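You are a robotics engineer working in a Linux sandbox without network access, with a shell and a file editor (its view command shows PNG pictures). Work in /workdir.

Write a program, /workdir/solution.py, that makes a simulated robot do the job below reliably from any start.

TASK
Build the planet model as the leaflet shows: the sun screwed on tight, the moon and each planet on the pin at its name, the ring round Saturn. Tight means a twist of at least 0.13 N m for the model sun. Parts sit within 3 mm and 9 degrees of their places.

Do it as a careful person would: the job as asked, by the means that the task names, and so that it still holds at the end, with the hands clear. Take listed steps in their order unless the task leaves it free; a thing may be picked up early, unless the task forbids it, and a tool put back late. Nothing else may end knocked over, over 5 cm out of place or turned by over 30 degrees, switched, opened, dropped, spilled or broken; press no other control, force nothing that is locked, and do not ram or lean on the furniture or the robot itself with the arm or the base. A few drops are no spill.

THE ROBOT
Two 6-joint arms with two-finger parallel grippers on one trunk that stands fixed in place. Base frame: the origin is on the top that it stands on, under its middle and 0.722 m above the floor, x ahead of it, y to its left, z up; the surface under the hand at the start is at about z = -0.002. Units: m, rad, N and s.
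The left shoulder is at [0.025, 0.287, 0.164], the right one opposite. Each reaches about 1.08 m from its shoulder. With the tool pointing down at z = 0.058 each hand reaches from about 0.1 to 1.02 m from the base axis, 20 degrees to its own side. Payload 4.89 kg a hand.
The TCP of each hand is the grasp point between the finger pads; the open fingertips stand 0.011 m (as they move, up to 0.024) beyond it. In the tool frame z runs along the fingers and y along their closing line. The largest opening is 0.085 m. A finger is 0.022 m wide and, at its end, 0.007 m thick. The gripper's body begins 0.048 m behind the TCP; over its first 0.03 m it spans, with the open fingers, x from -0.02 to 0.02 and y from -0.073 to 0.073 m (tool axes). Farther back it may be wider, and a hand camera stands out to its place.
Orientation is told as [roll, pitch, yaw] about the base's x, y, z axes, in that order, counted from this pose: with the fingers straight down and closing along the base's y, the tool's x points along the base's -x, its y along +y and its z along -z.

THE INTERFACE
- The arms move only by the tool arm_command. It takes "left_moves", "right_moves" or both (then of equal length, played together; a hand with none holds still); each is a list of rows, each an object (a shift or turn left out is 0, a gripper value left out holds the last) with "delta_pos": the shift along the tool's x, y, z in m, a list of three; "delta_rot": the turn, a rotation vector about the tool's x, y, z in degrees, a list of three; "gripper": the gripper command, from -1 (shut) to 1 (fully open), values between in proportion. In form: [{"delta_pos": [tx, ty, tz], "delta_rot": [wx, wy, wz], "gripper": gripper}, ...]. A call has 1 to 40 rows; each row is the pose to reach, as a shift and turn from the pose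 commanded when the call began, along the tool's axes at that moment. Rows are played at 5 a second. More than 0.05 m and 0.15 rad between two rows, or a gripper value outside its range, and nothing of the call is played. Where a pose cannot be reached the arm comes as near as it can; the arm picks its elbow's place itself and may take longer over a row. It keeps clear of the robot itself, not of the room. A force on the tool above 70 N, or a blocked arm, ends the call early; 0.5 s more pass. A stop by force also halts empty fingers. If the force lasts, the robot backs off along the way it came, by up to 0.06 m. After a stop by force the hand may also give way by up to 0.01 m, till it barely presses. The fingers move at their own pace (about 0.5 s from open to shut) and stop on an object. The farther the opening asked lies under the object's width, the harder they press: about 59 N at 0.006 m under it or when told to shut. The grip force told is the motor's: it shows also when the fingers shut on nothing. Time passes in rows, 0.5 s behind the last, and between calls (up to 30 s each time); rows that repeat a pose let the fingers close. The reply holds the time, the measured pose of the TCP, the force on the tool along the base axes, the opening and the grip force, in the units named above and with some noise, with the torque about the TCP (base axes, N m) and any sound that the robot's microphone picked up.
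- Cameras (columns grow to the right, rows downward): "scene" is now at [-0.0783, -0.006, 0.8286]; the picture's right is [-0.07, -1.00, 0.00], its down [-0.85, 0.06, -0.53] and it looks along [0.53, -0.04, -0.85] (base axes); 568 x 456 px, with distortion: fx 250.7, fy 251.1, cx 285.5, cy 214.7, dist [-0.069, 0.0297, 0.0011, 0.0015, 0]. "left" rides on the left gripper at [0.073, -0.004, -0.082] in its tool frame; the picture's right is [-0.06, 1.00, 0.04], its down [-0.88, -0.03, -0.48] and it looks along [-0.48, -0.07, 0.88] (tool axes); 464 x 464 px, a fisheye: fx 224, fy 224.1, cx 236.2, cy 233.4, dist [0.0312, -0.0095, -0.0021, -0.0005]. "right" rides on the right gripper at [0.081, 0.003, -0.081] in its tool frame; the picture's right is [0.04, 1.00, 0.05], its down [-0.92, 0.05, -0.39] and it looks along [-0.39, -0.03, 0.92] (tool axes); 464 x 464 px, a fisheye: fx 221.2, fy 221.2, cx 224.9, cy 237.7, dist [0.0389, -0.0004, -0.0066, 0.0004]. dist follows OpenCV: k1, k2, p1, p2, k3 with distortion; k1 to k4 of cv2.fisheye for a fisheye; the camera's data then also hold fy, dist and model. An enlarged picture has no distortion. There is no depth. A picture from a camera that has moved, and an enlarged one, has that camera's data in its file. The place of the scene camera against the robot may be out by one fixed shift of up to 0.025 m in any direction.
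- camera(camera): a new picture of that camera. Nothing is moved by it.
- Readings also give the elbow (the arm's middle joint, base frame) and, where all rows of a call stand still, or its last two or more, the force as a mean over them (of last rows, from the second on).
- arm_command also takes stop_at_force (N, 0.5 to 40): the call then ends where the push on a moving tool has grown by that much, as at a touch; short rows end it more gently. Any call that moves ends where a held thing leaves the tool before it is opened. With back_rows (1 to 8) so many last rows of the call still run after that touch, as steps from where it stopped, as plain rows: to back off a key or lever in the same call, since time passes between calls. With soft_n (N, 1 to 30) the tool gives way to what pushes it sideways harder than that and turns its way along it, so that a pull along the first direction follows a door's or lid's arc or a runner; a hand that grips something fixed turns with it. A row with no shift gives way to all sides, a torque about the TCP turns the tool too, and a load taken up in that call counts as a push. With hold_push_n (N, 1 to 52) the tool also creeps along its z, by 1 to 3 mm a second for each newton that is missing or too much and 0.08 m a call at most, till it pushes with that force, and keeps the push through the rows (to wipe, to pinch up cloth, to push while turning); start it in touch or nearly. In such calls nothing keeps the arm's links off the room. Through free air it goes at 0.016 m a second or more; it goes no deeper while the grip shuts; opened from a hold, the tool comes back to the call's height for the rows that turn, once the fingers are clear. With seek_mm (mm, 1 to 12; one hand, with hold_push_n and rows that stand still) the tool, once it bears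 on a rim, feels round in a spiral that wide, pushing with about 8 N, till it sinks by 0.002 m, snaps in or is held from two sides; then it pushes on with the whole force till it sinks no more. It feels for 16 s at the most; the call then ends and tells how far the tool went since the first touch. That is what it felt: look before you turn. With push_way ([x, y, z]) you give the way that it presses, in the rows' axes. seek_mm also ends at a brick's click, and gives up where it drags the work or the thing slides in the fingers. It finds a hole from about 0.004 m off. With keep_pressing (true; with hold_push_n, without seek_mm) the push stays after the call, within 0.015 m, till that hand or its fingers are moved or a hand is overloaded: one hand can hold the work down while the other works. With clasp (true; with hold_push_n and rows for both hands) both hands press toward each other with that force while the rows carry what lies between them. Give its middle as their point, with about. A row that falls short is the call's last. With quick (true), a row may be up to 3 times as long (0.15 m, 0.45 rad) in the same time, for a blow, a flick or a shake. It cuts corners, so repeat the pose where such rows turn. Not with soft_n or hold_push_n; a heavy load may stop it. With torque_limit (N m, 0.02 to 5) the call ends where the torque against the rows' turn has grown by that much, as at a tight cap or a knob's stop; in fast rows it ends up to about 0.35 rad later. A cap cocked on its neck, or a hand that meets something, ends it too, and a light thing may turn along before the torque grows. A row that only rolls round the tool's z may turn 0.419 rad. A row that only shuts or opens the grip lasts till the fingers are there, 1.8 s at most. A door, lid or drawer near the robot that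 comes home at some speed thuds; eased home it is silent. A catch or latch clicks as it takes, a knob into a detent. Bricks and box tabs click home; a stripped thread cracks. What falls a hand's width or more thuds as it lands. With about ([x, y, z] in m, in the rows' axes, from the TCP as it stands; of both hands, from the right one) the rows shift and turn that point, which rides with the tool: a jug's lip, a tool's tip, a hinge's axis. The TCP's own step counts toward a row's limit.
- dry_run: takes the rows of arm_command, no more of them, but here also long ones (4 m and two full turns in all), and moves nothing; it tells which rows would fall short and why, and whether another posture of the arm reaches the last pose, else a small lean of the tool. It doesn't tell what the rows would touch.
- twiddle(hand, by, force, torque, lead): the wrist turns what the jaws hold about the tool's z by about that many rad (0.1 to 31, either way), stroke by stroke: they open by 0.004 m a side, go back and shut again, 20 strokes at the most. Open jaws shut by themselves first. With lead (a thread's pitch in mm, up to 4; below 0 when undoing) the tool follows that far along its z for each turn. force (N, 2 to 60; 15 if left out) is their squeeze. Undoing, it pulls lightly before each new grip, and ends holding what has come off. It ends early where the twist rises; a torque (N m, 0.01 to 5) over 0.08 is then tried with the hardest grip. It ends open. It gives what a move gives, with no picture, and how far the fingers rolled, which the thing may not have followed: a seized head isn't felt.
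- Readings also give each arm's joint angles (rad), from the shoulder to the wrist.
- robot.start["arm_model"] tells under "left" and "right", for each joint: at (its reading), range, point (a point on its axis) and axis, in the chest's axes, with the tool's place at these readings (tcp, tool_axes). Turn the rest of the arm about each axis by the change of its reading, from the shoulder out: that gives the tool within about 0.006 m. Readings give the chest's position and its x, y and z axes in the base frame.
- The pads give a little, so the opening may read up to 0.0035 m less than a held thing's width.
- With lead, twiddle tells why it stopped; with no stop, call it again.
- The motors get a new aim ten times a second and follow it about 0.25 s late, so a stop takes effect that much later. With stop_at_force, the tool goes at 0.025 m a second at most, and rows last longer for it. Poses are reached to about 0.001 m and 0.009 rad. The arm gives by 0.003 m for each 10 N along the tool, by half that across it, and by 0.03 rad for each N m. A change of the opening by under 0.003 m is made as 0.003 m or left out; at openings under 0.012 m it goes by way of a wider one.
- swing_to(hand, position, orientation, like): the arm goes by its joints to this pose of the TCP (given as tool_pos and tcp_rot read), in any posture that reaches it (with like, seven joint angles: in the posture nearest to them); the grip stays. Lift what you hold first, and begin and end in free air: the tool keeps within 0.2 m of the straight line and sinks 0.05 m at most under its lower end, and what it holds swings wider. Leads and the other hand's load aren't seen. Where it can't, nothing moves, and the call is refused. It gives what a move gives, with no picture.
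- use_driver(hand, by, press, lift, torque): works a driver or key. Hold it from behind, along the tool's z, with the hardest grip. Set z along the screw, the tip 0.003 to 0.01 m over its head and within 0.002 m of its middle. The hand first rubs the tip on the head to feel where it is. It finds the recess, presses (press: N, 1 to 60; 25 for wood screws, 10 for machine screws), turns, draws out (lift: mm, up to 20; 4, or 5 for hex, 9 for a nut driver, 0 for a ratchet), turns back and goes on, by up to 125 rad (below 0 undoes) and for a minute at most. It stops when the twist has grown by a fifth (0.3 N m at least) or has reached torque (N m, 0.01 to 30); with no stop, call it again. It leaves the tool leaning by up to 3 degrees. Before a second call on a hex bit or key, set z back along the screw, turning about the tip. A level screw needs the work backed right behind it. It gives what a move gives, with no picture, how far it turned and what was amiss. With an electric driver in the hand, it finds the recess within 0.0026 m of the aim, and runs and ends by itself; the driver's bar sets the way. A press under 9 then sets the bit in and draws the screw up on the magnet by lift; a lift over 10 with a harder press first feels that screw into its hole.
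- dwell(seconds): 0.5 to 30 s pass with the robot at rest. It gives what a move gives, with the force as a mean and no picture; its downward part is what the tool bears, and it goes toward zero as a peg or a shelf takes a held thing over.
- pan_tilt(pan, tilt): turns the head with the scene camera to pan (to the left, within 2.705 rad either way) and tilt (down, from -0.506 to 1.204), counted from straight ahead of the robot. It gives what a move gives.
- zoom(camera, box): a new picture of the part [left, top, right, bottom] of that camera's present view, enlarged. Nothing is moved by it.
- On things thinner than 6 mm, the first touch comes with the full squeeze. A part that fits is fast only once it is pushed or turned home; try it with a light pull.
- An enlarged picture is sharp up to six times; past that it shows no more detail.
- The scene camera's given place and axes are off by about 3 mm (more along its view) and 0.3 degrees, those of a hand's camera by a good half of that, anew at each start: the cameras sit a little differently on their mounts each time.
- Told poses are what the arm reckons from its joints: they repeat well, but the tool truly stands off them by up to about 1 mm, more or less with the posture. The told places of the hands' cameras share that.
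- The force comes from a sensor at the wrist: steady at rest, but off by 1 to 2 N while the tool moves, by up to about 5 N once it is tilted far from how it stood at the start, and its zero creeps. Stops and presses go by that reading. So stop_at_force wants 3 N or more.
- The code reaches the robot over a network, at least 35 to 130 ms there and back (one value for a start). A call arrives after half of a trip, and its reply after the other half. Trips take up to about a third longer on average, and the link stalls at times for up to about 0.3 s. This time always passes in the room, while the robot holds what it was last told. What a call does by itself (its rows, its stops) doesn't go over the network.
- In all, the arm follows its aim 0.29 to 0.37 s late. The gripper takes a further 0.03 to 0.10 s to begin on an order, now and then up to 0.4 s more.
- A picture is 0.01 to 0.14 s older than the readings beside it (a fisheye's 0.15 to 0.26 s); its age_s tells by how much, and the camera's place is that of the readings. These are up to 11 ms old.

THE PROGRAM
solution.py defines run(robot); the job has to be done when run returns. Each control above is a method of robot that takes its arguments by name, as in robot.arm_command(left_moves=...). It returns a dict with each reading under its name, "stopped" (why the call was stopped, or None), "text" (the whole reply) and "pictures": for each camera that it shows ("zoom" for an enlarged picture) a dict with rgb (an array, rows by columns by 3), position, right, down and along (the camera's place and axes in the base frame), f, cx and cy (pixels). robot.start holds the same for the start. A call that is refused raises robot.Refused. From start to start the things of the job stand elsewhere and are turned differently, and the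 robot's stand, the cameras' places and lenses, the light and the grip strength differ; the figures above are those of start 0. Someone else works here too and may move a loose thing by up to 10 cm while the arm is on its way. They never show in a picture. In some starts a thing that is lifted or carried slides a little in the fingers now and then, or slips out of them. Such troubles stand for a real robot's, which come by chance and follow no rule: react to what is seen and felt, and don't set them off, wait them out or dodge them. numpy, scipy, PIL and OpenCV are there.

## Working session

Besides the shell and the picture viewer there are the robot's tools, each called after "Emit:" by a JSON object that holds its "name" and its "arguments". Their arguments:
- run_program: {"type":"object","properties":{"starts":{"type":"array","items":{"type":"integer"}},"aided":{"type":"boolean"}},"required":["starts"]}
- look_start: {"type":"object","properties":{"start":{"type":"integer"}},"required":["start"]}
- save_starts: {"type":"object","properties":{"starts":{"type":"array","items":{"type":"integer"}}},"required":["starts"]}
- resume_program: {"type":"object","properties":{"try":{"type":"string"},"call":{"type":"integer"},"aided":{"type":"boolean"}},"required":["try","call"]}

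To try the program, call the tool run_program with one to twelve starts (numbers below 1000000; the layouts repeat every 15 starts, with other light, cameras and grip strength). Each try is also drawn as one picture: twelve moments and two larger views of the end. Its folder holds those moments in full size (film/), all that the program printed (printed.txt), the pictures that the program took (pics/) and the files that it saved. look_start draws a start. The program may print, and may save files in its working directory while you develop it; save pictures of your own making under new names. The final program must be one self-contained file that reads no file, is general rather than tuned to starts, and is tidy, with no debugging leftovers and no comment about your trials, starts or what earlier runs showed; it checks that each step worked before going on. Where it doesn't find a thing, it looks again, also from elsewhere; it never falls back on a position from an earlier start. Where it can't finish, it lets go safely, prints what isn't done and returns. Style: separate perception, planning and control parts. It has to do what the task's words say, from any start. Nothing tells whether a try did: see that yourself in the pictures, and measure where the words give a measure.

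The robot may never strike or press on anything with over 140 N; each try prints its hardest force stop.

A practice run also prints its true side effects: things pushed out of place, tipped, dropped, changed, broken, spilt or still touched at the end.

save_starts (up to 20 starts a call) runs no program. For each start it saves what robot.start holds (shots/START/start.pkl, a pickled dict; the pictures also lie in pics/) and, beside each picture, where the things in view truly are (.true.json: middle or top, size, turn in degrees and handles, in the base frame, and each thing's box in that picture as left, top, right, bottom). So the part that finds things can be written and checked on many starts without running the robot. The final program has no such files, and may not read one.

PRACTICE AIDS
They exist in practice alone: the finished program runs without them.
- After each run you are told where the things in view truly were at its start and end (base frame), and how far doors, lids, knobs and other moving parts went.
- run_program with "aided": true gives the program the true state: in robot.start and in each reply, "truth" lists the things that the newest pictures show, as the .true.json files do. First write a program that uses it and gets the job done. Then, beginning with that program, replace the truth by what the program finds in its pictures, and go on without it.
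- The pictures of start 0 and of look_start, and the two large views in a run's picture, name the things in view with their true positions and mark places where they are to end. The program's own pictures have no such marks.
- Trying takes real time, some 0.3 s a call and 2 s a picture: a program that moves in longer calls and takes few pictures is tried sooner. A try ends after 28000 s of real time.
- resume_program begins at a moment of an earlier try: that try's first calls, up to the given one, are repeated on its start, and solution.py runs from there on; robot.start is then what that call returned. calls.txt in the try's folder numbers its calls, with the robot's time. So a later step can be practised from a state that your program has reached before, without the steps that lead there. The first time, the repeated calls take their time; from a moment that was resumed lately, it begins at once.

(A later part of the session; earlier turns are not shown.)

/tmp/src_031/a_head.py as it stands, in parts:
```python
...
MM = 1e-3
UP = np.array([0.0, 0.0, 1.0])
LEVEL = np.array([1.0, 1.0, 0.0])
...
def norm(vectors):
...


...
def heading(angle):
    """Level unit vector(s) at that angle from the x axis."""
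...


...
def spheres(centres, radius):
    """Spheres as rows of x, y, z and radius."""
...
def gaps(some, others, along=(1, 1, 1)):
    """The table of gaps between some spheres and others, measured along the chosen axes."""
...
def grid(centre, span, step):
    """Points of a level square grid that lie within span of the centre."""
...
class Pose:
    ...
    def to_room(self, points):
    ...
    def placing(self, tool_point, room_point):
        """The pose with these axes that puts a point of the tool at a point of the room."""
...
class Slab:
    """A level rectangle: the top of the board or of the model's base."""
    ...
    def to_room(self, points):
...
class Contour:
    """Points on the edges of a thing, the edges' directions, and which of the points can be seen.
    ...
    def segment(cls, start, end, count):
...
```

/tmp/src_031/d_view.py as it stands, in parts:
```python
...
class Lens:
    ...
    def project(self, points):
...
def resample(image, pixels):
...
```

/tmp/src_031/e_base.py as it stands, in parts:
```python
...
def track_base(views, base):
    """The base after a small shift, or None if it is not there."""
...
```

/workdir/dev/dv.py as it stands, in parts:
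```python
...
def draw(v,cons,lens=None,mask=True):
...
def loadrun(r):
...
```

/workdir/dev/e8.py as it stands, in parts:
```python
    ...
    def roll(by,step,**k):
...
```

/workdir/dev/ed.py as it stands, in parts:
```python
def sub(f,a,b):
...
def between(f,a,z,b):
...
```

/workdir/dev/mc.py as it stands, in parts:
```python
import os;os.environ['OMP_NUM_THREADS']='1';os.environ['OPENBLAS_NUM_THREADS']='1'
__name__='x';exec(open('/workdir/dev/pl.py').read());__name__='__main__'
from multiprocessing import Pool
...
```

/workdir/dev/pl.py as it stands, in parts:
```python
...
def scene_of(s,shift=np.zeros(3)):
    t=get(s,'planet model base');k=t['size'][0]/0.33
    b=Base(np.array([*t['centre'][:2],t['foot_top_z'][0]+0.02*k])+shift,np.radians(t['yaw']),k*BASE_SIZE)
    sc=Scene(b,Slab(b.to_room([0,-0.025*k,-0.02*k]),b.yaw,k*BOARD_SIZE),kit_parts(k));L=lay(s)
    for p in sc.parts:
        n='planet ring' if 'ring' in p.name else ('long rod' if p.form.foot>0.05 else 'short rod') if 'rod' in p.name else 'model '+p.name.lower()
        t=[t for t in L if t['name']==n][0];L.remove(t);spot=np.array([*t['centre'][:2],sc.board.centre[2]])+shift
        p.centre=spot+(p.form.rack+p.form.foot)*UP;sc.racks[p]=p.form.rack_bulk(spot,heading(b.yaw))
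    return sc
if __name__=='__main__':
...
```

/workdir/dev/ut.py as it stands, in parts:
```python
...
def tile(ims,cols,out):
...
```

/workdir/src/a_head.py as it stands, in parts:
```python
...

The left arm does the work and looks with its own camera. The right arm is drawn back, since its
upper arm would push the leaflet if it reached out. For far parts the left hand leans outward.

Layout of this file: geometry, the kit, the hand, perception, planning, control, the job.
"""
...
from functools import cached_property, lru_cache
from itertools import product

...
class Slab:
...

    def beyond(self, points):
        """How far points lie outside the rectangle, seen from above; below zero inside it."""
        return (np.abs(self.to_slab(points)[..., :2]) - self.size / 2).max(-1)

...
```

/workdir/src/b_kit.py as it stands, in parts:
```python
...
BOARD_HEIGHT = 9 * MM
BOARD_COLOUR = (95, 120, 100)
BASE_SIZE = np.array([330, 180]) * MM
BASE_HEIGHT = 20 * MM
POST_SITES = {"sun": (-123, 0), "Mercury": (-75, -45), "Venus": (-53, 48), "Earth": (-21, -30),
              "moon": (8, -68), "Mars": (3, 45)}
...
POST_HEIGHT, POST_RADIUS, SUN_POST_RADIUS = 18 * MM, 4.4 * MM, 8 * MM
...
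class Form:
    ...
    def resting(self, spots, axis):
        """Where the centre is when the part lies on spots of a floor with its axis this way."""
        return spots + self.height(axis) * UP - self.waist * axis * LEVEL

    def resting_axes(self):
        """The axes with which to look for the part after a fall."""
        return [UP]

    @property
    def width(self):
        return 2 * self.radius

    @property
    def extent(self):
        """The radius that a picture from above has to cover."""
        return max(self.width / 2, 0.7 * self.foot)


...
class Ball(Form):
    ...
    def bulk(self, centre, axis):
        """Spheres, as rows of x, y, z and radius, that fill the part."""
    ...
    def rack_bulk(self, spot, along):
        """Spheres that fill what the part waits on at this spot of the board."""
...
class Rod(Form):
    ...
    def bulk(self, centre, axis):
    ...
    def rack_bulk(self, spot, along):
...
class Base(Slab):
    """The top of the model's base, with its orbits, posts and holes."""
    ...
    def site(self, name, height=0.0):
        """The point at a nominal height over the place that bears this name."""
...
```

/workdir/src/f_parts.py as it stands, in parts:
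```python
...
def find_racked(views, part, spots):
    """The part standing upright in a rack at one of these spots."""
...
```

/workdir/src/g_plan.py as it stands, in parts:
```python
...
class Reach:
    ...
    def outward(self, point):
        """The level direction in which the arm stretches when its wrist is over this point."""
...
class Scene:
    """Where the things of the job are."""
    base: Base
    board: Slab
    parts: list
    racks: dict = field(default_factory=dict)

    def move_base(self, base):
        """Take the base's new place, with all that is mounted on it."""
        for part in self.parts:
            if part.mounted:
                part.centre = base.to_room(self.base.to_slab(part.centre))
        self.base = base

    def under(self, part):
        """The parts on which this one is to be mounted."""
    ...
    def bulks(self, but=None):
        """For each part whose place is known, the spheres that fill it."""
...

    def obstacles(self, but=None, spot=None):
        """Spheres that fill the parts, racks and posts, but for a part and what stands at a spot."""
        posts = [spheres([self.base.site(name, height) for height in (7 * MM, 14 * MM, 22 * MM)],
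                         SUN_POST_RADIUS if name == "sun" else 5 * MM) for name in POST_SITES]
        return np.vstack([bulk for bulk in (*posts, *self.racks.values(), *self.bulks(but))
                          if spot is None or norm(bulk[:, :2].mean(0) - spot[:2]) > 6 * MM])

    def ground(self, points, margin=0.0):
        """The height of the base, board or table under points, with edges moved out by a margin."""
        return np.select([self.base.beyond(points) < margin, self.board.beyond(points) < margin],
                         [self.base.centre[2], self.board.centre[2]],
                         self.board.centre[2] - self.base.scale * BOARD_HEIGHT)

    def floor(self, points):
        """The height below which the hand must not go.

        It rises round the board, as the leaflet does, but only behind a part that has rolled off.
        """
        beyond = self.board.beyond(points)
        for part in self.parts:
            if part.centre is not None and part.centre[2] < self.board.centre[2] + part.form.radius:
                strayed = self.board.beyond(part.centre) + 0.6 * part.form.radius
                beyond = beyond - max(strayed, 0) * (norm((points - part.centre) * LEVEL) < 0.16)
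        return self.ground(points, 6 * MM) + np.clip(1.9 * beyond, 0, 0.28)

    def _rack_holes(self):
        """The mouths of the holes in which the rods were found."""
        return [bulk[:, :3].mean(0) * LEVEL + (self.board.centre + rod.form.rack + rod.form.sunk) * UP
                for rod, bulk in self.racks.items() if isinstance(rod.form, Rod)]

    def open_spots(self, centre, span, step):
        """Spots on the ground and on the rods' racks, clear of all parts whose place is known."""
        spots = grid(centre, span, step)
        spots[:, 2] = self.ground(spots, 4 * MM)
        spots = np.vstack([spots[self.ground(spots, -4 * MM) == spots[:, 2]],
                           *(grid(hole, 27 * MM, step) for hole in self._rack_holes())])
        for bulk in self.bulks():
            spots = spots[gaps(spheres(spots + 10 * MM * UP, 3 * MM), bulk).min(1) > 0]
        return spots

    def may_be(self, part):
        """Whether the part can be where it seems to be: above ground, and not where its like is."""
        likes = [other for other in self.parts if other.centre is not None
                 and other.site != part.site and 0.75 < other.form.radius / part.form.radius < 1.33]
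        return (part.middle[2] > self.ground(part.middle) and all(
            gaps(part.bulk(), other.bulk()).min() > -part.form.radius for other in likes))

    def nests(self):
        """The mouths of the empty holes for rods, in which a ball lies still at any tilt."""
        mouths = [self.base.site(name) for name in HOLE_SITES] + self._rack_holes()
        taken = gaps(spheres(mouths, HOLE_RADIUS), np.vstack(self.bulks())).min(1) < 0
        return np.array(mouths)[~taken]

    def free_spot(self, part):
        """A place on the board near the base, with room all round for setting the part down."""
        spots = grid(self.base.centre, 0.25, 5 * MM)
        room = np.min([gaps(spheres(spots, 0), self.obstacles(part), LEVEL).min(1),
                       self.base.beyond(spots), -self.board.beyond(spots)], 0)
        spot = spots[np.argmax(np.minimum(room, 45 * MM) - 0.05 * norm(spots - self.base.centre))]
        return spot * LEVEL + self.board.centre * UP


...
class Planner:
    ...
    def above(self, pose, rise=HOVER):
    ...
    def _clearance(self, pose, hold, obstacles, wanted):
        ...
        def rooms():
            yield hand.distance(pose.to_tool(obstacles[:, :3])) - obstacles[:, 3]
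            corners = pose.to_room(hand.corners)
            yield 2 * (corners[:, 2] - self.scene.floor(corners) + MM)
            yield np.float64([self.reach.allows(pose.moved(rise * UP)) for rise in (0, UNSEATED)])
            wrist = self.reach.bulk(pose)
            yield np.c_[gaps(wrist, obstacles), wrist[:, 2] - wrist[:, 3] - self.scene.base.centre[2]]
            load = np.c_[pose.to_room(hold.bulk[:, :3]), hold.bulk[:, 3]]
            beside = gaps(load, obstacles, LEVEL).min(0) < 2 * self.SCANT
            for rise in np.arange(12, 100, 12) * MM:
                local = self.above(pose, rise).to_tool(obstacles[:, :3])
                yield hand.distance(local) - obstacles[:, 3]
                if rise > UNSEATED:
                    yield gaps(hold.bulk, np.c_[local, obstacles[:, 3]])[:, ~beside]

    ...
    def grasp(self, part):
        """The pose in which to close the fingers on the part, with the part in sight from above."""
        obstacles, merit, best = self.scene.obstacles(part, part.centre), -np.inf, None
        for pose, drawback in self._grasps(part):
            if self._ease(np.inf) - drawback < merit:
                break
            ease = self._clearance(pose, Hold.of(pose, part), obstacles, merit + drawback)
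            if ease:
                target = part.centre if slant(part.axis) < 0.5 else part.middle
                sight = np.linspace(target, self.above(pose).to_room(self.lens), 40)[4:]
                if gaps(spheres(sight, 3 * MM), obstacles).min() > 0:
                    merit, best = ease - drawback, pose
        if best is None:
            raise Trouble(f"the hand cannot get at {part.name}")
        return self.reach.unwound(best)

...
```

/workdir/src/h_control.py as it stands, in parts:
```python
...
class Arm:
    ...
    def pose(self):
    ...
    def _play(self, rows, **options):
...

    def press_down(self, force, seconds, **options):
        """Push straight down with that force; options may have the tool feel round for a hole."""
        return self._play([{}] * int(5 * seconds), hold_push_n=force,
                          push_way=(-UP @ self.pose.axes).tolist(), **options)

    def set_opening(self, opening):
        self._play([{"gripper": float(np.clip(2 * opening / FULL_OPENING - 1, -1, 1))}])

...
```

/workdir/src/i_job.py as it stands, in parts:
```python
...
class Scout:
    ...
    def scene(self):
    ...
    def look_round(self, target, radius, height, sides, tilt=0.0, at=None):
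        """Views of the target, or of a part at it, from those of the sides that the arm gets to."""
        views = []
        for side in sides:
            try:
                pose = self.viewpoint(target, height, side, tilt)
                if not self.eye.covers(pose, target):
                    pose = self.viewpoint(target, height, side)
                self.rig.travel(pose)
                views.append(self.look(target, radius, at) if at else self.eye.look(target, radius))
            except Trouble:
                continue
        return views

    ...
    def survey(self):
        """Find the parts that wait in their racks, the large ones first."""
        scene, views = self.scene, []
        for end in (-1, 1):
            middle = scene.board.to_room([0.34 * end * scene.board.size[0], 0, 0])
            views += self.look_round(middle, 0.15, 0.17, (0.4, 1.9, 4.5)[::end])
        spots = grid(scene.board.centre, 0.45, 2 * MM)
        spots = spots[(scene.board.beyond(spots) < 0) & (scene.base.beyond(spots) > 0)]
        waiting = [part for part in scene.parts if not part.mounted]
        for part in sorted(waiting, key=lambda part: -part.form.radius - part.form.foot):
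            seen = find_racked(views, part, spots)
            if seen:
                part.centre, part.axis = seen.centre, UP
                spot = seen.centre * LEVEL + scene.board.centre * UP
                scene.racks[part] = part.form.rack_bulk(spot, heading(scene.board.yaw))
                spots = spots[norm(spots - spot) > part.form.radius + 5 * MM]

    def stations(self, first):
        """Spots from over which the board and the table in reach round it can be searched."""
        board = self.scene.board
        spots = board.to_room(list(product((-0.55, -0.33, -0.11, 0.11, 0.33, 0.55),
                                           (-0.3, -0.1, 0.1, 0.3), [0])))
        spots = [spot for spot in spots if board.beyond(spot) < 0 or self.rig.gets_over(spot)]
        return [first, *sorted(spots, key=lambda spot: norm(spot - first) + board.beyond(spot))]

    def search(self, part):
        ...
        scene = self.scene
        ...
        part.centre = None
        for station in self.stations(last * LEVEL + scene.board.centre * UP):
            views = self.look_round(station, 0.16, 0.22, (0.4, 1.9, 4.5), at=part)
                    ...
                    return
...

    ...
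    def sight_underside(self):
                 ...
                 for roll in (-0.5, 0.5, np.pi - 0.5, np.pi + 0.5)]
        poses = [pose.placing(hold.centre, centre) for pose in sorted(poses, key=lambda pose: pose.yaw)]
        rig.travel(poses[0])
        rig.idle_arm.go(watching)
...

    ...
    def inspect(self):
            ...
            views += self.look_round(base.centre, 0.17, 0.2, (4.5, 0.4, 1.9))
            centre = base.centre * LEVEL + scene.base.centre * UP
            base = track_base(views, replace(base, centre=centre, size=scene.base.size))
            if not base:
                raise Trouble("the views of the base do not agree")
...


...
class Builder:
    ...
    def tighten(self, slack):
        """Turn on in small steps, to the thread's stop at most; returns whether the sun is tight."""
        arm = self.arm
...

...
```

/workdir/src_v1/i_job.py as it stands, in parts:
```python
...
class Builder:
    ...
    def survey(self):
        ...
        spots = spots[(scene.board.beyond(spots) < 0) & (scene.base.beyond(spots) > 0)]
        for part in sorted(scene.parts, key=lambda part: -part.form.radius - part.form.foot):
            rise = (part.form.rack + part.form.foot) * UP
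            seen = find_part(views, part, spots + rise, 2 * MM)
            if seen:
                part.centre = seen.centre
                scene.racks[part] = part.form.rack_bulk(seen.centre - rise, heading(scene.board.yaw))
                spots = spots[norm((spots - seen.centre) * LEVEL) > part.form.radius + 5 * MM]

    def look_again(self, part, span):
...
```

```bash
cd /workdir; grep -n "FAULT\|TRUTH model mercury" runs/034_start86/log.txt | head -12 | cut -c1-140;  sed -n '932,950p;1030,1075p;1130,1182p' runs/034_start86/log.txt | grep -v " dwell \|find_near\|find_racked" | cut -c1-190
```

```text
176:         TRUTH model mercury [0.526, -0.129, 0.096] tilt 0 yaw -46.0 [0.088, 0.104]
189:       TRUTH model mercury [0.526, -0.131, 0.046] tilt 0 yaw -46.0 [0.038, 0.054]
291:    FAULT moon 10 16
420:    FAULT Mars 10 19
573:       TRUTH model mercury [0.526, -0.131, 0.045] tilt 0 yaw -46.0 [0.038, 0.053]
579:         TRUTH model mercury [0.526, -0.131, 0.046] tilt 0 yaw -46.0 [0.038, 0.054]
754:     TRUTH model mercury [0.527, -0.131, 0.046] tilt 0 yaw -46.0 [0.038, 0.054]
795:     TRUTH model mercury [0.527, -0.132, 0.046] tilt 0 yaw -46.0 [0.038, 0.054]
946:    FAULT Neptune 14 25
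948:       TRUTH model mercury [0.527, -0.131, 0.046] tilt 0 yaw -45.0 [0.038, 0.054]
1065:     TRUTH model mercury [0.529, -0.131, 0.049] tilt 24 yaw -38.0 [0.037, 0.062]
1287:       TRUTH model mercury [0.529, -0.131, 0.049] tilt 23 yaw -37.0 [0.037, 0.061]
> advance Neptune
  > grip Neptune
    = grasp  Neptune -> Pose([596.1, -242.5, 35.4],-0.79,0) (0.2s)
    #587 1150.1 arm_c 15 [595.5, -243.3, 84.5] F [-0.3, 0.0, 0.8] w 40.6 T 0.01
    #588 1151.1 arm_c 1 [595.5, -243.2, 84.5] F [-0.4, -0.2, 1.0] w 40.6 T 0.0
    > sight_part Neptune
    < sight_part [-0.3, 0.0, 0.0]
    #591 1155.2 arm_c 11 stop=7.0 [595.5, -242.3, 35.5] F [0.0, 0.6, 0.6] w 40.6 T 0.01
    #592 1156.8 arm_c 1 [595.5, -242.3, 35.6] F [-0.1, 0.3, 1.0] w 27.3 T 0.02
       HELD model neptune [-0.8, -0.1, 13.6] 0
  #593 1158.5 arm_c 5 [595.6, -241.7, 53.6] F [-0.2, 0.0, -0.4] w 27.3 T 0.0
  > insert Neptune Pose([340.9, -28.1, 77.8],-0.79,0)
    FAULT Neptune 14 25
    #594 1164.3 arm_c 25 [340.6, -28.8, 127.9] F [0.2, 0.0, 0.3] w 0.0 T 0.02 heard: thud
       TRUTH model mercury [0.527, -0.131, 0.046] tilt 0 yaw -45.0 [0.038, 0.054]
       TRUTH model neptune [0.507, -0.126, 0.035] tilt 152 yaw 156.0 [0.014, 0.055]
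    TROUBLE Neptune is not between the fingers
    #657 1300.1 arm_c 34 [461.5, -236.0, 223.9] F [-0.4, 0.6, 0.4] w 85.0 T 0.0
    #660 1304.8 arm_c 14 [461.4, -235.8, 222.1] F [-0.5, 0.3, 0.2] w 85.0 T 0.01
    #663 1311.3 arm_c 23 [462.1, -235.5, 222.5] F [-0.7, 0.1, 0.1] w 85.0 T -0.02
    = find_fallen (v153,v154,v155) Neptune .. -> Seen([507.5, -126.0, 34.1],[0.0, 0.0, 1.0],0.84) (0.3s)
    > examine Neptune Seen([507.5, -126.0, 34.1],[0.0, 0.0, 1.0],0.84)
      #666 1316.2 arm_c 11 [485.6, -120.2, 143.5] F [-1.3, -0.2, 0.2] w 85.0 T 0.02
      #669 1322.1 arm_c 20 [503.2, -147.8, 110.8] F [-0.4, 0.2, 0.5] w 85.0 T 0.01
      #672 1332.1 arm_c 40 [526.5, -133.4, 124.3] F [0.7, 0.3, 0.0] w 85.0 T 0.02
      #673 1333.5 arm_c 3 [528.8, -132.1, 111.8] F [0.8, 0.7, 0.4] w 85.0 T 0.05
      #676 1339.4 arm_c 20 [513.7, -105.3, 143.3] F [0.1, -0.6, 0.2] w 85.0 T -0.04
      = find_lie (v156,v157,v158,v159) Neptune -> Seen([507.2, -125.6, 34.5],[0.353, 0.318, -0.88],0.96) (0.4s)
    < examine True
  > grip Neptune
    = grasp  Neptune -> Pose([508.6, -121.4, 51.9],-0.31,14) (6.2s)
    #679 1351.4 arm_c 17 [508.1, -121.3, 101.7] F [0.0, 0.0, 0.0] w 85.0 T -0.02
    #680 1352.5 arm_c 1 [508.1, -121.3, 101.6] F [0.0, 0.0, 0.2] w 39.4 T -0.02
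    > sight_part Neptune
    < sight_part [-0.3, 0.2, 0.0]
    #683 1356.6 arm_c 11 stop=7.0 [508.0, -121.3, 52.3] F [0.3, 0.2, 0.1] w 39.4 T -0.01
    #684 1358.0 arm_c 1 [508.0, -121.3, 52.2] F [0.2, 0.4, 0.2] w 27.3 T 0.0
       HELD model neptune [-0.5, -0.5, 17.8] 151
  #685 1359.7 arm_c 5 [508.7, -121.4, 70.8] F [0.1, 0.1, -0.7] w 27.3 T -0.04
     TRUTH model mercury [0.529, -0.131, 0.049] tilt 24 yaw -38.0 [0.037, 0.062]
  > park Neptune
    = parking  Hold(Neptune,[-0.3, 0.0, 18.3],[-0.239, 0.611, 0.754]) Pose([508.7, -121.4, 70.8],-0.31,14) .. -> Pose([557.7, -290.7, 44.9],-3.32,49) (0.4s)
    #686 1367.9 arm_c 35 [557.6, -290.3, 64.5] F [0.5, -0.3, 0.7] w 27.3 T -0.13
       SLID model neptune [-0.5, -0.5, 17.8] 151 -> [-0.6, 0.3, 18.1] 89
    #687 1372.5 arm_c 30 stop=4 [557.7, -290.3, 48.4] F [0.3, -0.9, 2.3] w 27.3 T -0.12 stopped in row 20 FORCE
    > let_go Neptune
      #688 1373.6 arm_c 1 [557.9, -290.1, 49.2] F [-0.7, 0.7, 3.8] w 39.4 T -0.08
         TRUTH model neptune [0.521, -0.352, 0.016] tilt 57 yaw -142.0 [-0.007, 0.04]
      #689 1375.1 arm_c 4 [556.7, -289.8, 97.9] F [0.2, -0.4, 0.2] w 39.4 T -0.11
         TRUTH model neptune [0.423, -0.411, 0.008] tilt 87 yaw 94.0 [-0.008, 0.024]
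      #722 1446.2 arm_c 39 [417.7, -402.7, 105.2] F [-0.2, 0.1, 0.0] w 85.0 T 0.01
      #725 1452.0 arm_c 19 [435.5, -392.7, 66.8] F [0.4, 0.3, 0.4] w 85.0 T -0.01
      = find_lie (v168,v169,v170,v171) Neptune -> Seen([423.7, -411.0, 7.6],[0.0, 0.0, 1.0],0.96) (0.2s)
    < examine True
  > grip Neptune
    = grasp  Neptune -> Pose([427.3, -407.5, 25.5],-2.36,0) (1.1s)
    #728 1456.5 arm_c 7 [426.6, -406.8, 75.7] F [0.0, 0.5, -0.5] w 85.0 T -0.02
    #729 1457.8 arm_c 1 [426.6, -406.7, 75.4] F [-0.2, 0.5, -0.5] w 39.4 T -0.01
    > sight_part Neptune
    < sight_part [0.3, 0.0, 0.0]
    #732 1462.0 arm_c 11 stop=7.0 [427.8, -407.2, 25.3] F [-0.5, 0.3, 0.5] w 39.4 T 0.01
    #733 1463.1 arm_c 1 [427.8, -407.2, 25.4] F [-0.1, 0.6, 1.0] w 27.3 T 0.01
       HELD model neptune [-6.0, -0.7, 17.4] 87
  #734 1464.9 arm_c 5 [428.0, -407.3, 43.4] F [-0.3, 0.5, -0.5] w 27.3 T 0.0
  > sight_underside
    #735 1472.6 arm_c 35 [479.5, 40.5, 438.2] F [0.8, -0.4, 0.0] w 27.3 T -0.15
       SLID model neptune [-6.0, -0.7, 17.4] 87 -> [-5.7, -0.2, 18.3] 89
    #736 1475.6 arm_c 11 [360.4, -59.2, 399.6] F [-3.2, -0.1, 0.7] w 85.0 T -0.16
    #737 1476.5 arm_c 1 [482.3, 39.3, 439.4] F [0.6, 0.0, 0.7] w 27.3 T -0.12
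       TRUTH model neptune [0.467, 0.031, 0.431] tilt 89 yaw -145.0 [0.411, 0.45]
    = find_shown v173 Neptune -> None (0.1s)
    #740 1480.1 arm_c 8 [479.1, 43.9, 438.8] F [0.8, -0.3, -0.2] w 27.3 T -0.14
       SLID model neptune [-5.7, -0.2, 18.3] 89 -> [-6.1, -0.2, 18.2] 51
       TRUTH model neptune [0.468, 0.031, 0.43] tilt 51 yaw -151.0 [0.408, 0.453]
    = find_shown v174 Neptune -> None (0.1s)
    #743 1485.5 arm_c 17 [473.5, 39.2, 446.9] F [1.0, -0.2, 0.3] w 27.3 T -0.16
       SLID model neptune [-6.1, -0.2, 18.2] 51 -> [-5.5, -0.1, 17.9] 88
       TRUTH model neptune [0.468, 0.031, 0.431] tilt 87 yaw -136.0 [0.411, 0.451]
    = find_shown v175 Neptune -> None (0.1s)
    #746 1489.1 arm_c 8 [477.2, 35.1, 444.9] F [0.7, 0.1, 0.5] w 27.3 T -0.1
       SLID model neptune [-5.5, -0.1, 17.9] 88 -> [-5.5, 0.1, 18.0] 124
       TRUTH model neptune [0.468, 0.031, 0.429] tilt 124 yaw -129.0 [0.406, 0.452]
    = find_shown v176 Neptune -> Seen([468.8, 30.9, 429.2],[0.82, -0.043, -0.571],0.76) (0.1s)
    #749 1493.3 arm_c 11 [319.1, -110.1, 820.0] F [-4.6, 0.3, 1.6] w 85.0 T -0.32
  > park Neptune
    = parking  Hold(Neptune,[-5.3, 0.0, 17.7],[-0.457, -0.889, -0.037]) Pose([477.2, 35.1, 444.9],1.20,46) .. -> Pose([557.7, -288.8, 43.0],-1.29,48) (0.2s)
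    #750 1499.9 arm_c 28 [558.5, -287.8, 63.2] F [0.8, -0.3, 0.9] w 27.3 T -0.14
       SLID model neptune [-5.5, 0.1, 18.0] 124 -> [-5.8, -0.0, 18.1] 39
    #751 1504.2 arm_c 31 stop=4 [558.7, -288.3, 48.6] F [0.8, 0.2, 1.8] w 27.3 T -0.13 stopped in row 19 FORCE
    > let_go Neptune
      #752 1505.3 arm_c 1 [558.9, -288.0, 49.2] F [1.1, 1.0, 3.1] w 39.8 T -0.13
         TRUTH model neptune [0.446, -0.36, 0.008] tilt 157 yaw 0.0 [-0.012, 0.027]
      #753 1506.9 arm_c 4 [558.1, -288.1, 98.8] F [0.7, -0.1, 0.1] w 39.8 T -0.15
         TRUTH model neptune [0.413, -0.379, 0.007] tilt 0 yaw -123.0 [-0.006, 0.02]
> advance Neptune
```

```bash
cd /workdir; sed -n '1398,1412p;1436,1475p' runs/034_start86/log.txt | grep -v " dwell \|find_racked" | cut -c1-200; n=$(grep -n "find_lie.*rod of Saturn" runs/034_start83/log.txt | head -1 | cut -d: -f1); sed -n "$n,+48p" runs/034_start83/log.txt | grep -v " dwell \|find_racked" | cut -c1-190
```

```text
    > sight_part Mercury
      = find_near (v212) Mercury 0.008 0 -> Seen([528.9, -130.9, 48.7],[0.0, 0.0, 1.0],0.92) (0.1s)
    < sight_part [-0.1, -0.1, 0.0]
    #886 1755.7 arm_c 11 stop=7.0 [529.5, -130.8, 63.2] F [-0.1, 0.1, 0.4] w 28.1 T 0.0
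    #887 1756.9 arm_c 1 [529.6, -130.8, 63.3] F [0.4, 0.0, 0.8] w 17.2 T -0.01
       HELD model mercury [0.0, 0.7, 14.3] 24
       TRUTH planet ring [0.373, -0.085, 0.093] tilt 0 yaw -70.0 [0.091, 0.095]
       TRUTH short rod [0.342, -0.029, 0.034] tilt 0 yaw 119.0 [0.007, 0.06]
       TRUTH model sun [0.525, -0.192, 0.062] tilt 0 yaw 163.0 [0.038, 0.085]
       TRUTH planet model base [0.45, -0.108, 0.024] tilt 0 yaw 132.0 [0.002, 0.046]
  #888 1758.6 arm_c 5 [529.2, -130.7, 81.1] F [-0.3, -0.2, -0.7] w 17.2 T -0.05
     TRUTH planet ring [0.372, -0.085, 0.093] tilt 0 yaw -70.0 [0.091, 0.095]
     TRUTH model uranus [0.412, -0.002, 0.065] tilt 0 yaw 103.0 [0.052, 0.079]
  > sight_underside
    = find_shown v216 Mercury -> Seen([470.1, 33.0, 431.9],[0.782, 0.114, 0.613],0.86) (0.2s)
    #904 1791.2 arm_c 11 [320.1, -109.3, 820.2] F [-4.5, -0.3, 1.5] w 85.0 T -0.22
  > insert Mercury Pose([520.1, -132.9, 57.8],1.85,26)
    #905 1796.2 arm_c 21 [520.2, -132.1, 107.2] F [-1.4, 0.0, 0.2] w 17.2 T -0.04
       SLID model mercury [0.3, -0.2, 14.5] 58 -> [0.4, 0.1, 13.5] 3
    > sight_hold
         TRUTH model mercury [0.526, -0.131, 0.095] tilt 3 yaw -31.0 [0.086, 0.103]
      = find_held v217 Mercury -> Seen([526.3, -130.4, 94.1],[0.004, 0.003, 1.0],0.75) (0.1s)
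    > sight_base Mercury
      = track_base (v218) Base([448.8, -107.0, 20.9],131.74,0.9276) -> Base([449.4, -106.7, 20.9],131.79,0.9276) (0.1s)
    #910 1800.2 arm_c 4 [520.8, -132.3, 71.3] F [-1.5, -0.4, 0.2] w 17.2 T 0.0
    #911 1803.1 arm_c 14 stop=7.0 [520.5, -133.0, 63.0] F [-1.9, -0.8, 0.7] w 17.2 T -0.01 stopped in row 11 FORCE
       TRUTH planet model base [0.449, -0.108, 0.024] tilt 0 yaw 132.0 [0.002, 0.046]
    #912 1805.8 arm_c 10 hold=15.0 [520.7, -133.0, 62.9] F [-4.0, 1.1, 15.8] w 17.2 T -0.01
       TRUTH planet ring [0.373, -0.085, 0.093] tilt 0 yaw -70.0 [0.091, 0.095]
       TRUTH planet model base [0.45, -0.108, 0.024] tilt 0 yaw 132.0 [0.002, 0.046]
    #913 1807.3 arm_c 4 [520.7, -132.2, 69.9] F [-1.3, -0.4, -0.5] w 17.2 T -0.02
       TRUTH model venus [0.449, -0.173, 0.049] tilt 0 yaw -75.0 [0.038, 0.059]
       TRUTH model moon [0.491, -0.059, 0.044] tilt 0 yaw -172.0 [0.038, 0.05]
       TRUTH short rod [0.411, -0.002, 0.034] tilt 0 yaw 134.0 [0.007, 0.06]
       TRUTH model sun [0.526, -0.192, 0.062] tilt 0 yaw 163.0 [0.038, 0.085]
    #914 1808.3 arm_c 1 [519.8, -131.0, 71.0] F [-0.8, -0.6, 0.1] w 17.2 T -0.01
    #915 1810.9 arm_c 14 stop=7.0 [520.5, -131.6, 63.5] F [-1.2, -2.4, -0.7] w 17.2 T 0.0 stopped in row 10 FORCE
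       TRUTH model mars [0.416, -0.132, 0.047] tilt 0 yaw -76.0 [0.038, 0.057]
       TRUTH long rod [0.449, -0.053, 0.046] tilt 0 yaw 58.0 [0.007, 0.085]
       TRUTH model jupiter [0.449, -0.052, 0.097] tilt 0 yaw -86.0 [0.077, 0.118]
       TRUTH long rod [0.373, -0.084, 0.046] tilt 0 yaw -39.0 [0.007, 0.085]
       TRUTH model saturn [0.373, -0.084, 0.093] tilt 0 yaw -114.0 [0.077, 0.11]
       TRUTH planet ring [0.372, -0.085, 0.093] tilt 0 yaw -69.0 [0.091, 0.095]
       TRUTH model sun [0.526, -0.191, 0.062] tilt 0 yaw 163.0 [0.038, 0.085]
       TRUTH planet model base [0.449, -0.107, 0.024] tilt 0 yaw 132.0 [0.002, 0.046]
    #916 1813.7 arm_c 10 hold=15.0 [520.5, -131.6, 63.2] F [-3.6, 0.3, 16.7] w 17.2 T -0.01
       TRUTH model earth [0.483, -0.102, 0.05] tilt 0 yaw -65.0 [0.038, 0.061]
       TRUTH long rod [0.449, -0.052, 0.046] tilt 0 yaw 58.0 [0.007, 0.085]
       TRUTH model uranus [0.411, -0.002, 0.065] tilt 0 yaw 104.0 [0.052, 0.079]
    #917 1815.2 arm_c 4 [520.7, -130.8, 70.8] F [-1.5, -0.1, 0.0] w 17.2 T -0.04
       TRUTH model venus [0.449, -0.172, 0.049] tilt 0 yaw -74.0 [0.038, 0.059]
       TRUTH model moon [0.491, -0.058, 0.044] tilt 0 yaw -172.0 [0.038, 0.05]
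      = find_lie (v71,v72,v73,v74) the rod of Saturn -> Seen([357.1, 2.3, 26.5],[0.179, 0.984, -0.0],0.89) (4.8s)
    < examine True
  > grip the rod of Saturn
    = grasp  the rod of Saturn -> Pose([359.3, 14.6, 44.2],1.39,54) (2.1s)
    #367 790.2 arm_c 32 [359.6, 14.1, 94.3] F [-0.6, 0.4, 0.0] w 84.9 T 0.03
    #368 791.6 arm_c 1 [359.6, 14.1, 94.1] F [-0.8, 0.3, 0.0] w 22.5 T 0.05
    > sight_part the rod of Saturn
      = find_near (v75) the rod of Saturn 0.008 0 -> Seen([356.8, 2.7, 26.5],[0.18, 0.984, 0.0],0.88) (0.1s)
    < sight_part [-0.2, 0.4, 0.0]
    #371 796.0 arm_c 11 stop=7.0 [359.0, 15.0, 44.4] F [-0.3, 0.3, -0.3] w 22.5 T -0.01
    #372 797.2 arm_c 1 [359.0, 15.0, 44.3] F [-0.5, 0.4, -0.3] w 11.7 T 0.02
       HELD long rod [6.7, -0.4, 38.9] 90
  #373 799.1 arm_c 5 [358.8, 15.2, 62.4] F [-0.9, 0.1, 0.0] w 11.7 T 0.04
  > insert the rod of Saturn Pose([362.9, -97.7, 81.5],1.52,36)
    #374 803.5 arm_c 18 [362.7, -98.2, 131.3] F [-0.9, -0.4, 1.0] w 11.7 T -0.09
       SLID long rod [6.7, -0.4, 38.9] 90 -> [5.9, -0.3, 39.3] 1
    > sight_hold
         TRUTH long rod [0.364, -0.08, 0.096] tilt 1 yaw 64.0 [0.055, 0.137]
      = find_held v76 the rod of Saturn -> Seen([363.7, -80.7, 117.1],[0.004, 0.161, 0.987],0.76) (0.2s)
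    > sight_base the rod of Saturn
         TRUTH long rod [0.445, -0.046, 0.047] tilt 0 yaw -76.0 [0.006, 0.088]
      = track_base (v77) Base([443.6, -103.1, 20.5],132.11,0.9694) -> Base([443.6, -103.3, 20.5],132.05,0.9694) (0.1s)
    #379 807.9 arm_c 3 [363.0, -99.6, 99.0] F [-1.0, -1.1, 0.9] w 11.7 T -0.1
       SLID long rod [5.9, -0.3, 39.3] 1 -> [6.0, -0.8, 39.4] 9
    #380 810.3 arm_c 19 stop=7.0 [362.9, -99.9, 93.5] F [-1.5, -1.1, 2.0] w 11.7 T -0.16 stopped in row 9 FORCE
    #381 813.1 arm_c 10 hold=15.0 [363.2, -100.1, 93.4] F [-2.9, -1.4, 15.4] w 11.7 T -0.14
    #382 815.1 arm_c 6 [363.2, -99.0, 109.9] F [-1.3, -1.6, 0.7] w 11.7 T -0.15
    #383 816.1 arm_c 1 [362.6, -98.1, 99.2] F [-0.6, -1.4, 0.8] w 11.1 T -0.06
    #384 818.6 arm_c 19 stop=7.0 [362.4, -98.3, 93.6] F [-1.1, -0.6, 1.2] w 11.1 T -0.13 stopped in row 9 FORCE
    #385 821.4 arm_c 10 hold=15.0 [362.9, -98.9, 93.5] F [-2.2, -1.4, 15.2] w 11.1 T -0.07
    #386 823.5 arm_c 6 [362.9, -97.6, 109.3] F [-1.4, -1.0, 1.0] w 11.1 T -0.17
    #387 824.5 arm_c 1 [362.7, -101.2, 99.1] F [-0.6, -1.4, 1.0] w 11.1 T -0.05
    #388 827.0 arm_c 19 stop=7.0 [363.3, -101.8, 93.3] F [-1.1, -1.1, 1.6] w 11.1 T -0.13 stopped in row 9 FORCE
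    #389 829.8 arm_c 10 hold=15.0 [362.8, -102.3, 93.1] F [-2.3, -0.4, 17.7] w 11.1 T -0.05
       TRUTH model jupiter [0.327, 0.149, 0.03] tilt 0 yaw 132.0 [0.008, 0.051]
    #390 831.8 arm_c 6 [362.9, -101.1, 108.4] F [-0.9, -0.8, 0.6] w 11.1 T -0.1
    #391 832.8 arm_c 1 [362.7, -96.8, 99.8] F [-1.7, -1.1, 0.7] w 11.1 T -0.17
    #392 835.3 arm_c 19 stop=7.0 [363.3, -96.8, 93.7] F [-0.9, -0.7, 1.5] w 11.1 T -0.11 stopped in row 9 FORCE
    #393 838.1 arm_c 10 hold=15.0 [363.6, -97.2, 93.6] F [-2.5, -0.2, 14.1] w 11.1 T -0.16
    #394 840.1 arm_c 6 [363.1, -96.4, 109.1] F [-1.3, -1.1, 0.8] w 11.1 T -0.15
    #395 841.1 arm_c 1 [363.1, -101.8, 98.8] F [-1.0, -0.7, 1.1] w 11.1 T -0.09
    #396 842.1 arm_c 1 [362.6, -102.8, 99.2] F [-1.8, -0.7, 1.3] w 11.1 T -0.19
    #397 844.6 arm_c 19 stop=7.0 [362.5, -103.4, 93.2] F [-0.7, -1.8, 2.2] w 11.1 T -0.08 stopped in row 9 FORCE
    #398 847.4 arm_c 10 hold=15.0 [362.8, -104.0, 93.0] F [-2.4, -1.6, 15.8] w 11.1 T -0.03
       TRUTH model mercury [0.526, -0.128, 0.046] tilt 0 yaw -152.0 [0.038, 0.055]
    #399 849.4 arm_c 6 [363.1, -103.0, 109.2] F [-0.7, -0.6, 0.5] w 11.1 T -0.08
```

```bash
cd /workdir; cat > /tmp/a.py <<'E'
exec(open('/workdir/dev/dv.py').read())
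d,V=loadrun('034_start86');b=Slab(*d['board']);k=Base(*d['base']).scale;print(k,b)
ims=[]
for i in (8,9,10,11,12,13):
    v=V[i];cons=[]
    for h in ([0.55,-0.303],[0.581,-0.338],[0.232,0.049],[0.263,0.015]):
        s=Slab(np.array([*h,b.centre[2]+0.018*k]),b.yaw,np.array([0.05,0.03])*k)
        c=s.to_room(np.array([(1,1,0),(-1,1,0),(-1,-1,0),(1,-1,0)])*np.r_[s.size/2,0])
        cons+=[Contour.segment(p,q,8) for p,q in zip(c,np.roll(c,-1,0))]
    im=draw(v,cons,mask=False)
    px=[v.lens.project(np.array([*h,0.02])) for h in ([0.565,-0.32],[0.247,0.032])]
    p=min(px,key=lambda p:norm(p-232))
    ims.append(cv2.resize(cv2.getRectSubPix(im,(180,180),tuple(map(float,p))),(450,450),interpolation=cv2.INTER_CUBIC))
tile(ims,3,'/tmp/t.png')
E
python3 /tmp/a.py
```

```text
0.9275637152109747 Slab(centre=array([ 0.4624, -0.0867,  0.0023]), yaw=np.float64(2.303834612632515), size=array([0.7421, 0.2968]))
```

View /tmp/t.png

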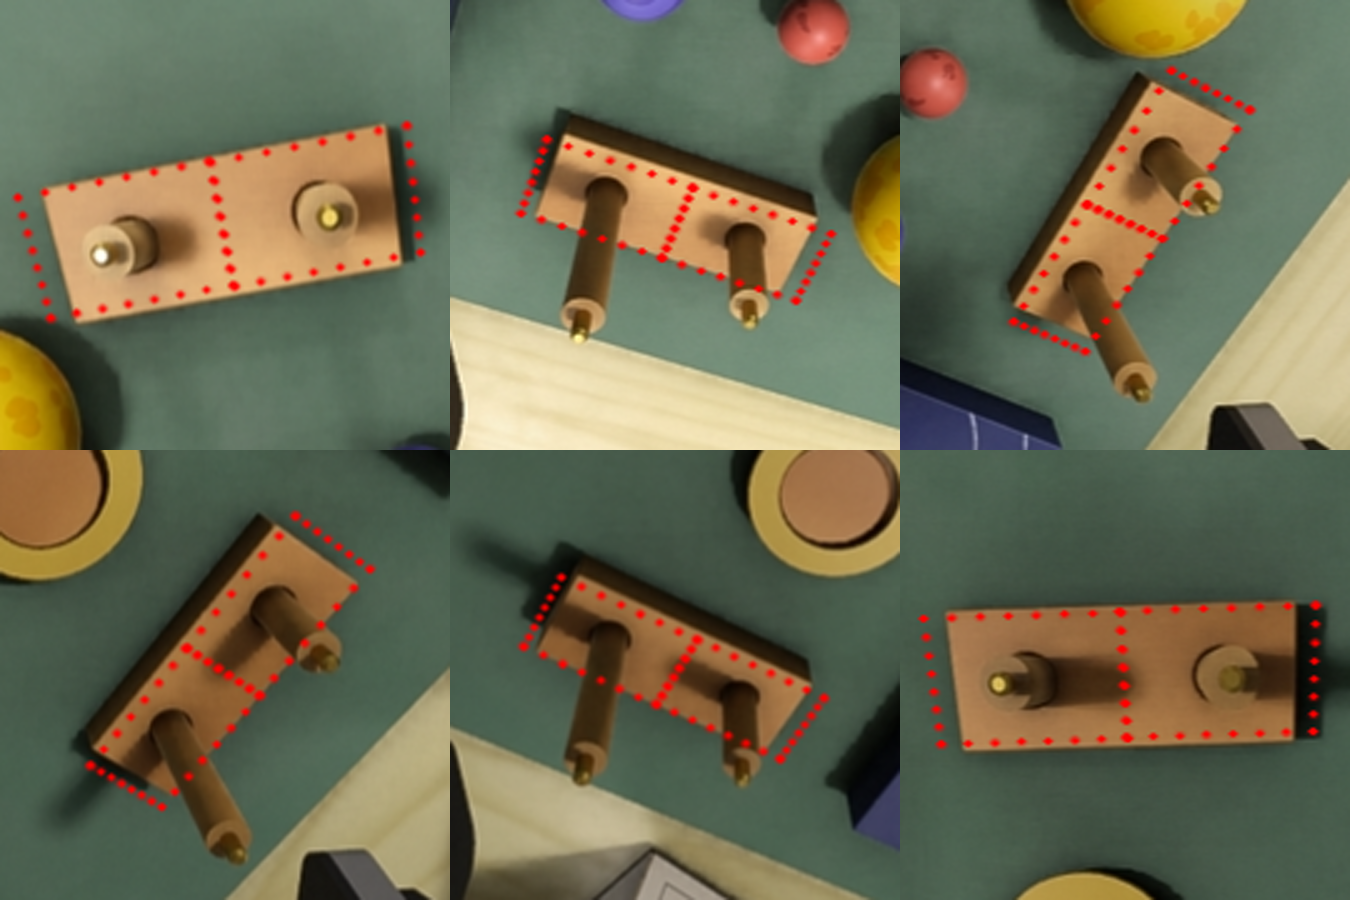

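```bash
cd /workdir; cat > /tmp/e.py <<'E'
exec(open('/workdir/dev/ed.py').read())
a='src/a_head.py';k='src/b_kit.py';g='src/g_plan.py';j='src/i_job.py';h='src/h_control.py';f='src/f_parts.py'
between(a,'The left arm does the work','Layout of this file','''The left arm does the work and looks with its own camera; for far parts its hand leans outward.
The right arm is drawn up out of the way, clear of the leaflet. Its camera serves only to see the
hole of a ball that has fallen and been picked up again.

''')
sub(k,'''BASE_SIZE = np''','''BLOCK_SIZE = np.array([88, 32]) * MM    # of the racks in which the rods wait, two in each
BLOCK_HEIGHT = 16 * MM
BASE_SIZE = np''')
sub(g,'''    racks: dict = field(default_factory=dict)
''','''    racks: list = field(default_factory=list)       # for each rack, the spheres that fill it
    blocks: list = field(default_factory=list)      # the tops of the rods' racks
    holes: list = field(default_factory=list)       # the mouths of the holes in those

    def add_racks(self):
        """Note the racks under the parts that have been found waiting."""
        board, scale = self.board, self.base.scale
        for part in self.parts:
            if part.centre is not None:
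                spot = board.under(part.centre)
                self.racks.append(part.form.rack_bulk(spot, heading(board.yaw)))
                if isinstance(part.form, Rod):
                    self.holes.append(spot + scale * BLOCK_HEIGHT * UP)
        self.blocks = [Slab((one + other) / 2, board.yaw, scale * BLOCK_SIZE)
                       for one, other in combinations(self.holes, 2)
                       if norm(one - other) < BLOCK_SIZE[0]]
''')
sub(a,'from itertools import product','from itertools import combinations, product')
sub(a,'''    def beyond(self, points):''','''    def under(self, point):
        """The spot of the slab's plane that lies under the point."""
        return point * LEVEL + self.centre * UP

    def beyond(self, points):''')
between(g,'    def obstacles(','    def floor','''    def obstacles(self, but=None, spot=None):
        """Spheres that fill the parts, racks and posts, but for a part and what is at a spot."""
        posts = [spheres([self.base.site(name, height) for height in (7 * MM, 14 * MM, 22 * MM)],
                         SUN_POST_RADIUS if name == "sun" else 5 * MM) for name in POST_SITES]
        return np.vstack([bulk for bulk in (*posts, *self.racks, *self.bulks(but))
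                          if spot is None or norm(bulk[:, :2].mean(0) - spot[:2]) > 6 * MM])

    def ground(self, points, margin=0.0):
        """The height of the level top under points, with all edges moved out by a margin."""
        tops = [self.base, *self.blocks, self.board]
        return np.select([top.beyond(points) < margin for top in tops],
                         [top.centre[2] for top in tops],
                         self.board.centre[2] - self.base.scale * BOARD_HEIGHT)

''')
between(g,'    def _rack_holes','        for bulk in self.bulks():','''    def open_spots(self, centre, span, step):
        """Spots on the ground, clear of its edges and of all parts whose place is known."""
        spots = grid(centre, span, step)
        spots[:, 2] = self.ground(spots, 4 * MM)
        spots = spots[self.ground(spots, -4 * MM) == spots[:, 2]]
''')
sub(g,'+ self._rack_holes()','+ self.holes')
sub(g,'''        spot = spots[np.argmax(np.minimum(room, 45 * MM) - 0.05 * norm(spots - self.base.centre))]
        return spot * LEVEL + self.board.centre * UP
''','''        merits = np.minimum(room, 45 * MM) - 0.05 * norm(spots - self.base.centre)
        return self.board.under(spots[merits.argmax()])
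''')
sub(g,'"""Whether the part can be where it seems to be: above ground, and not where its like is."""','"""Whether the part can be where it seems: above ground, and not where its like is."""')
sub(g,'''            yield np.c_[gaps(wrist, obstacles), wrist[:, 2] - wrist[:, 3] - self.scene.base.centre[2]]
''','''            yield gaps(wrist, obstacles)
            yield wrist[:, 2] - wrist[:, 3] - self.scene.base.centre[2]
''')
sub(g,'"""The pose in which to close the fingers on the part, with the part in sight from above."""','"""The pose in which to close the fingers on the part, having seen it from above."""')
between(j,'        waiting = [part for part in scene.parts if not part.mounted]','    def stations','''        for part in sorted(scene.parts, key=lambda part: -part.form.radius - part.form.foot):
            seen = find_racked(views, part, spots)
            if seen:
                part.centre = seen.centre
                spots = spots[norm((spots - seen.centre) * LEVEL) > part.form.radius + 5 * MM]
        scene.add_racks()

''')
sub(j,'self.stations(last * LEVEL + scene.board.centre * UP)','self.stations(scene.board.under(last))')
sub(j,'''            centre = base.centre * LEVEL + scene.base.centre * UP
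            base = track_base(views, replace(base, centre=centre, size=scene.base.size))
''','''            base = track_base(views, Base(scene.base.under(base.centre), base.yaw, scene.base.size))
''')
sub(j,'"""Views of the target, or of a part at it, from those of the sides that the arm gets to."""','"""Views of the target, or of a part at it, from those sides that the arm gets to."""')
sub(j,'''        poses = [pose.placing(hold.centre, centre) for pose in sorted(poses, key=lambda pose: pose.yaw)]
''','''        poses.sort(key=lambda pose: pose.yaw)
        poses = [pose.placing(hold.centre, centre) for pose in poses]
''')
sub(j,'''"""Turn on in small steps, to the thread's stop at most; returns whether the sun is tight."""''','''"""Turn on in small steps, to the thread's stop at most; returns whether it is tight."""''')
between(h,'''    @property
    def force''','''    @property
    def twist''','')
between(h,'    def press_down','    def set_opening','''    def press_down(self, force, seconds):
        self._play([{}] * (5 * seconds), hold_push_n=force,
                   push_way=(-UP @ self.pose.axes).tolist())

''')
sub('dev/pl.py',';sc.racks[p]=p.form.rack_bulk(spot,heading(b.yaw))\n','\n    sc.add_racks()\n')
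E
python3 /tmp/e.py; cat src/[a-z]_*.py > /tmp/s.py; awk 'length>100{print FILENAME":"FNR": "$0}' src/*.py; python3 -m pyflakes /tmp/s.py 2>&1 | head; python3 dev/pl.py 0 5 1; ls lay pics dev | head -80 | tr '\n' ' '; python3 - <<'E'
import re,ast
s=open('/tmp/s.py').read()
names=set()
for n in ast.walk(ast.parse(s)):
    if isinstance(n,(ast.FunctionDef,ast.ClassDef)): names.add(n.name)
    if isinstance(n,ast.Name) and isinstance(n.ctx,ast.Store): names.add(n.id)
    if isinstance(n,ast.alias): names.add(n.asname or n.name)
print([n for n in names if len(re.findall(r'\b'+n+r'\b',s))<2])
E
```

```text
python3.13: No module named pyflakes
0 sun 18:7/8 Mer 0:7/8 Ven 0:7/8 Ear 3:7/7 moo 0:6/8 Mar 15:7/8 rJu 0:8/8 rSa 0:8/8 rUr 6:8/8 rNe 0:8/8 Jup 0:8/8 Sat 3:8/8 Ura 0:8/8 Nep 0:8/8 rin 0:7/8d6 5.7
5 sun 27:7/8x-5d6 Mer 0:7/8 Ven 0:7/8 Ear 15:7/8 moo 6:7/8d6 Mar 33:7/8x-5d6 rJu 12:8/8 rSa 0:8/8 rUr 0:8/8 rNe 21:8/8 Jup 0:8/8 Sat 18:8/8 Ura 6:8/8 Nep 0:8/8 rin 0:7/8d6 14.4
1 sun 21:7/8 Mer 0:7/8 Ven 6:7/8 Ear 0:7/8 moo 0:7/8 Mar 18:7/8 rJu 0:8/8 rSa 0:8/8 rUr 0:8/8 rNe 9:8/8 Jup 0:8/8 Sat 6:8/8 Ura 0:8/8 Nep 0:8/8 rin 0:7/8d6 6.4
dev: chk.py dv.py e1.py e2.py e3.py e4.py e5.py e6.py e7.py e8.py e9.py ed.py ex.py held.py hue.py hue2.py kit1.py lib0.py mc.py pl.py reach.py sf.py sum.sh sv.py t1.py t2.py t3.py t4.py t5.py trace.py ut.py x_balls.py x_drop.py x_fault.py x_lost.py x_park.py  lay: 0.json 1.json 10.json 11.json 12.json 13.json 14.json 2.json 3.json 4.json 5.json 6.json 7.json 8.json 9.json p0 p1 p10 p11 p12 p13 p14 p2 p3 p4 p5 p6 p7 p8 p9  pics: a.png b.png m1.png m2.png m_right.png m_scene.png ['__add__']
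```

```bash
cd /workdir; cat > /tmp/a.py <<'E'
exec(open('/workdir/dev/dv.py').read())
ims=[]
R=[f'024_start{s}' for s in range(60,67)]+[f'028_start{s}' for s in range(67,75)]+[f'034_start{s}' for s in (75,77,83,86)]+['031_start79']
for r in R:
    d,V=loadrun(r);b=Base(*d['base']);v=V[1]
    X,Y=np.meshgrid(np.linspace(-.17,.17,408),np.linspace(.095,-.095,228))
    im=resample(v.rgb,v.lens.project(b.to_room(np.dstack([X,Y,0*X])*b.scale)));cv2.putText(im,r[9:],(5,15),0,.5,(255,255,0));ims.append(im)
tile(ims,4,'/tmp/t.png')
E
python3 /tmp/a.py; ls lay/p3 runs | head -30 | tr '\n' ' '; grep -l -i "leaflet" dev/*.py *.py
```

```text
lay/p3  runs: 010_start0 011_start0 012_start0 013_start4 014_start4 015_start4 016_start17 016_start22 016_start4 017_start30 017_start31 017_start32 017_start33 017_start35 017_start36 017_start38 017_start39 017_start40 017_start41 017_start42 017_start43 018_start44 018_start49 019_start33 019_start35 019_start39 020_start44 dev/e1.py
dev/reach.py
dev/trace.py
solution.py
```

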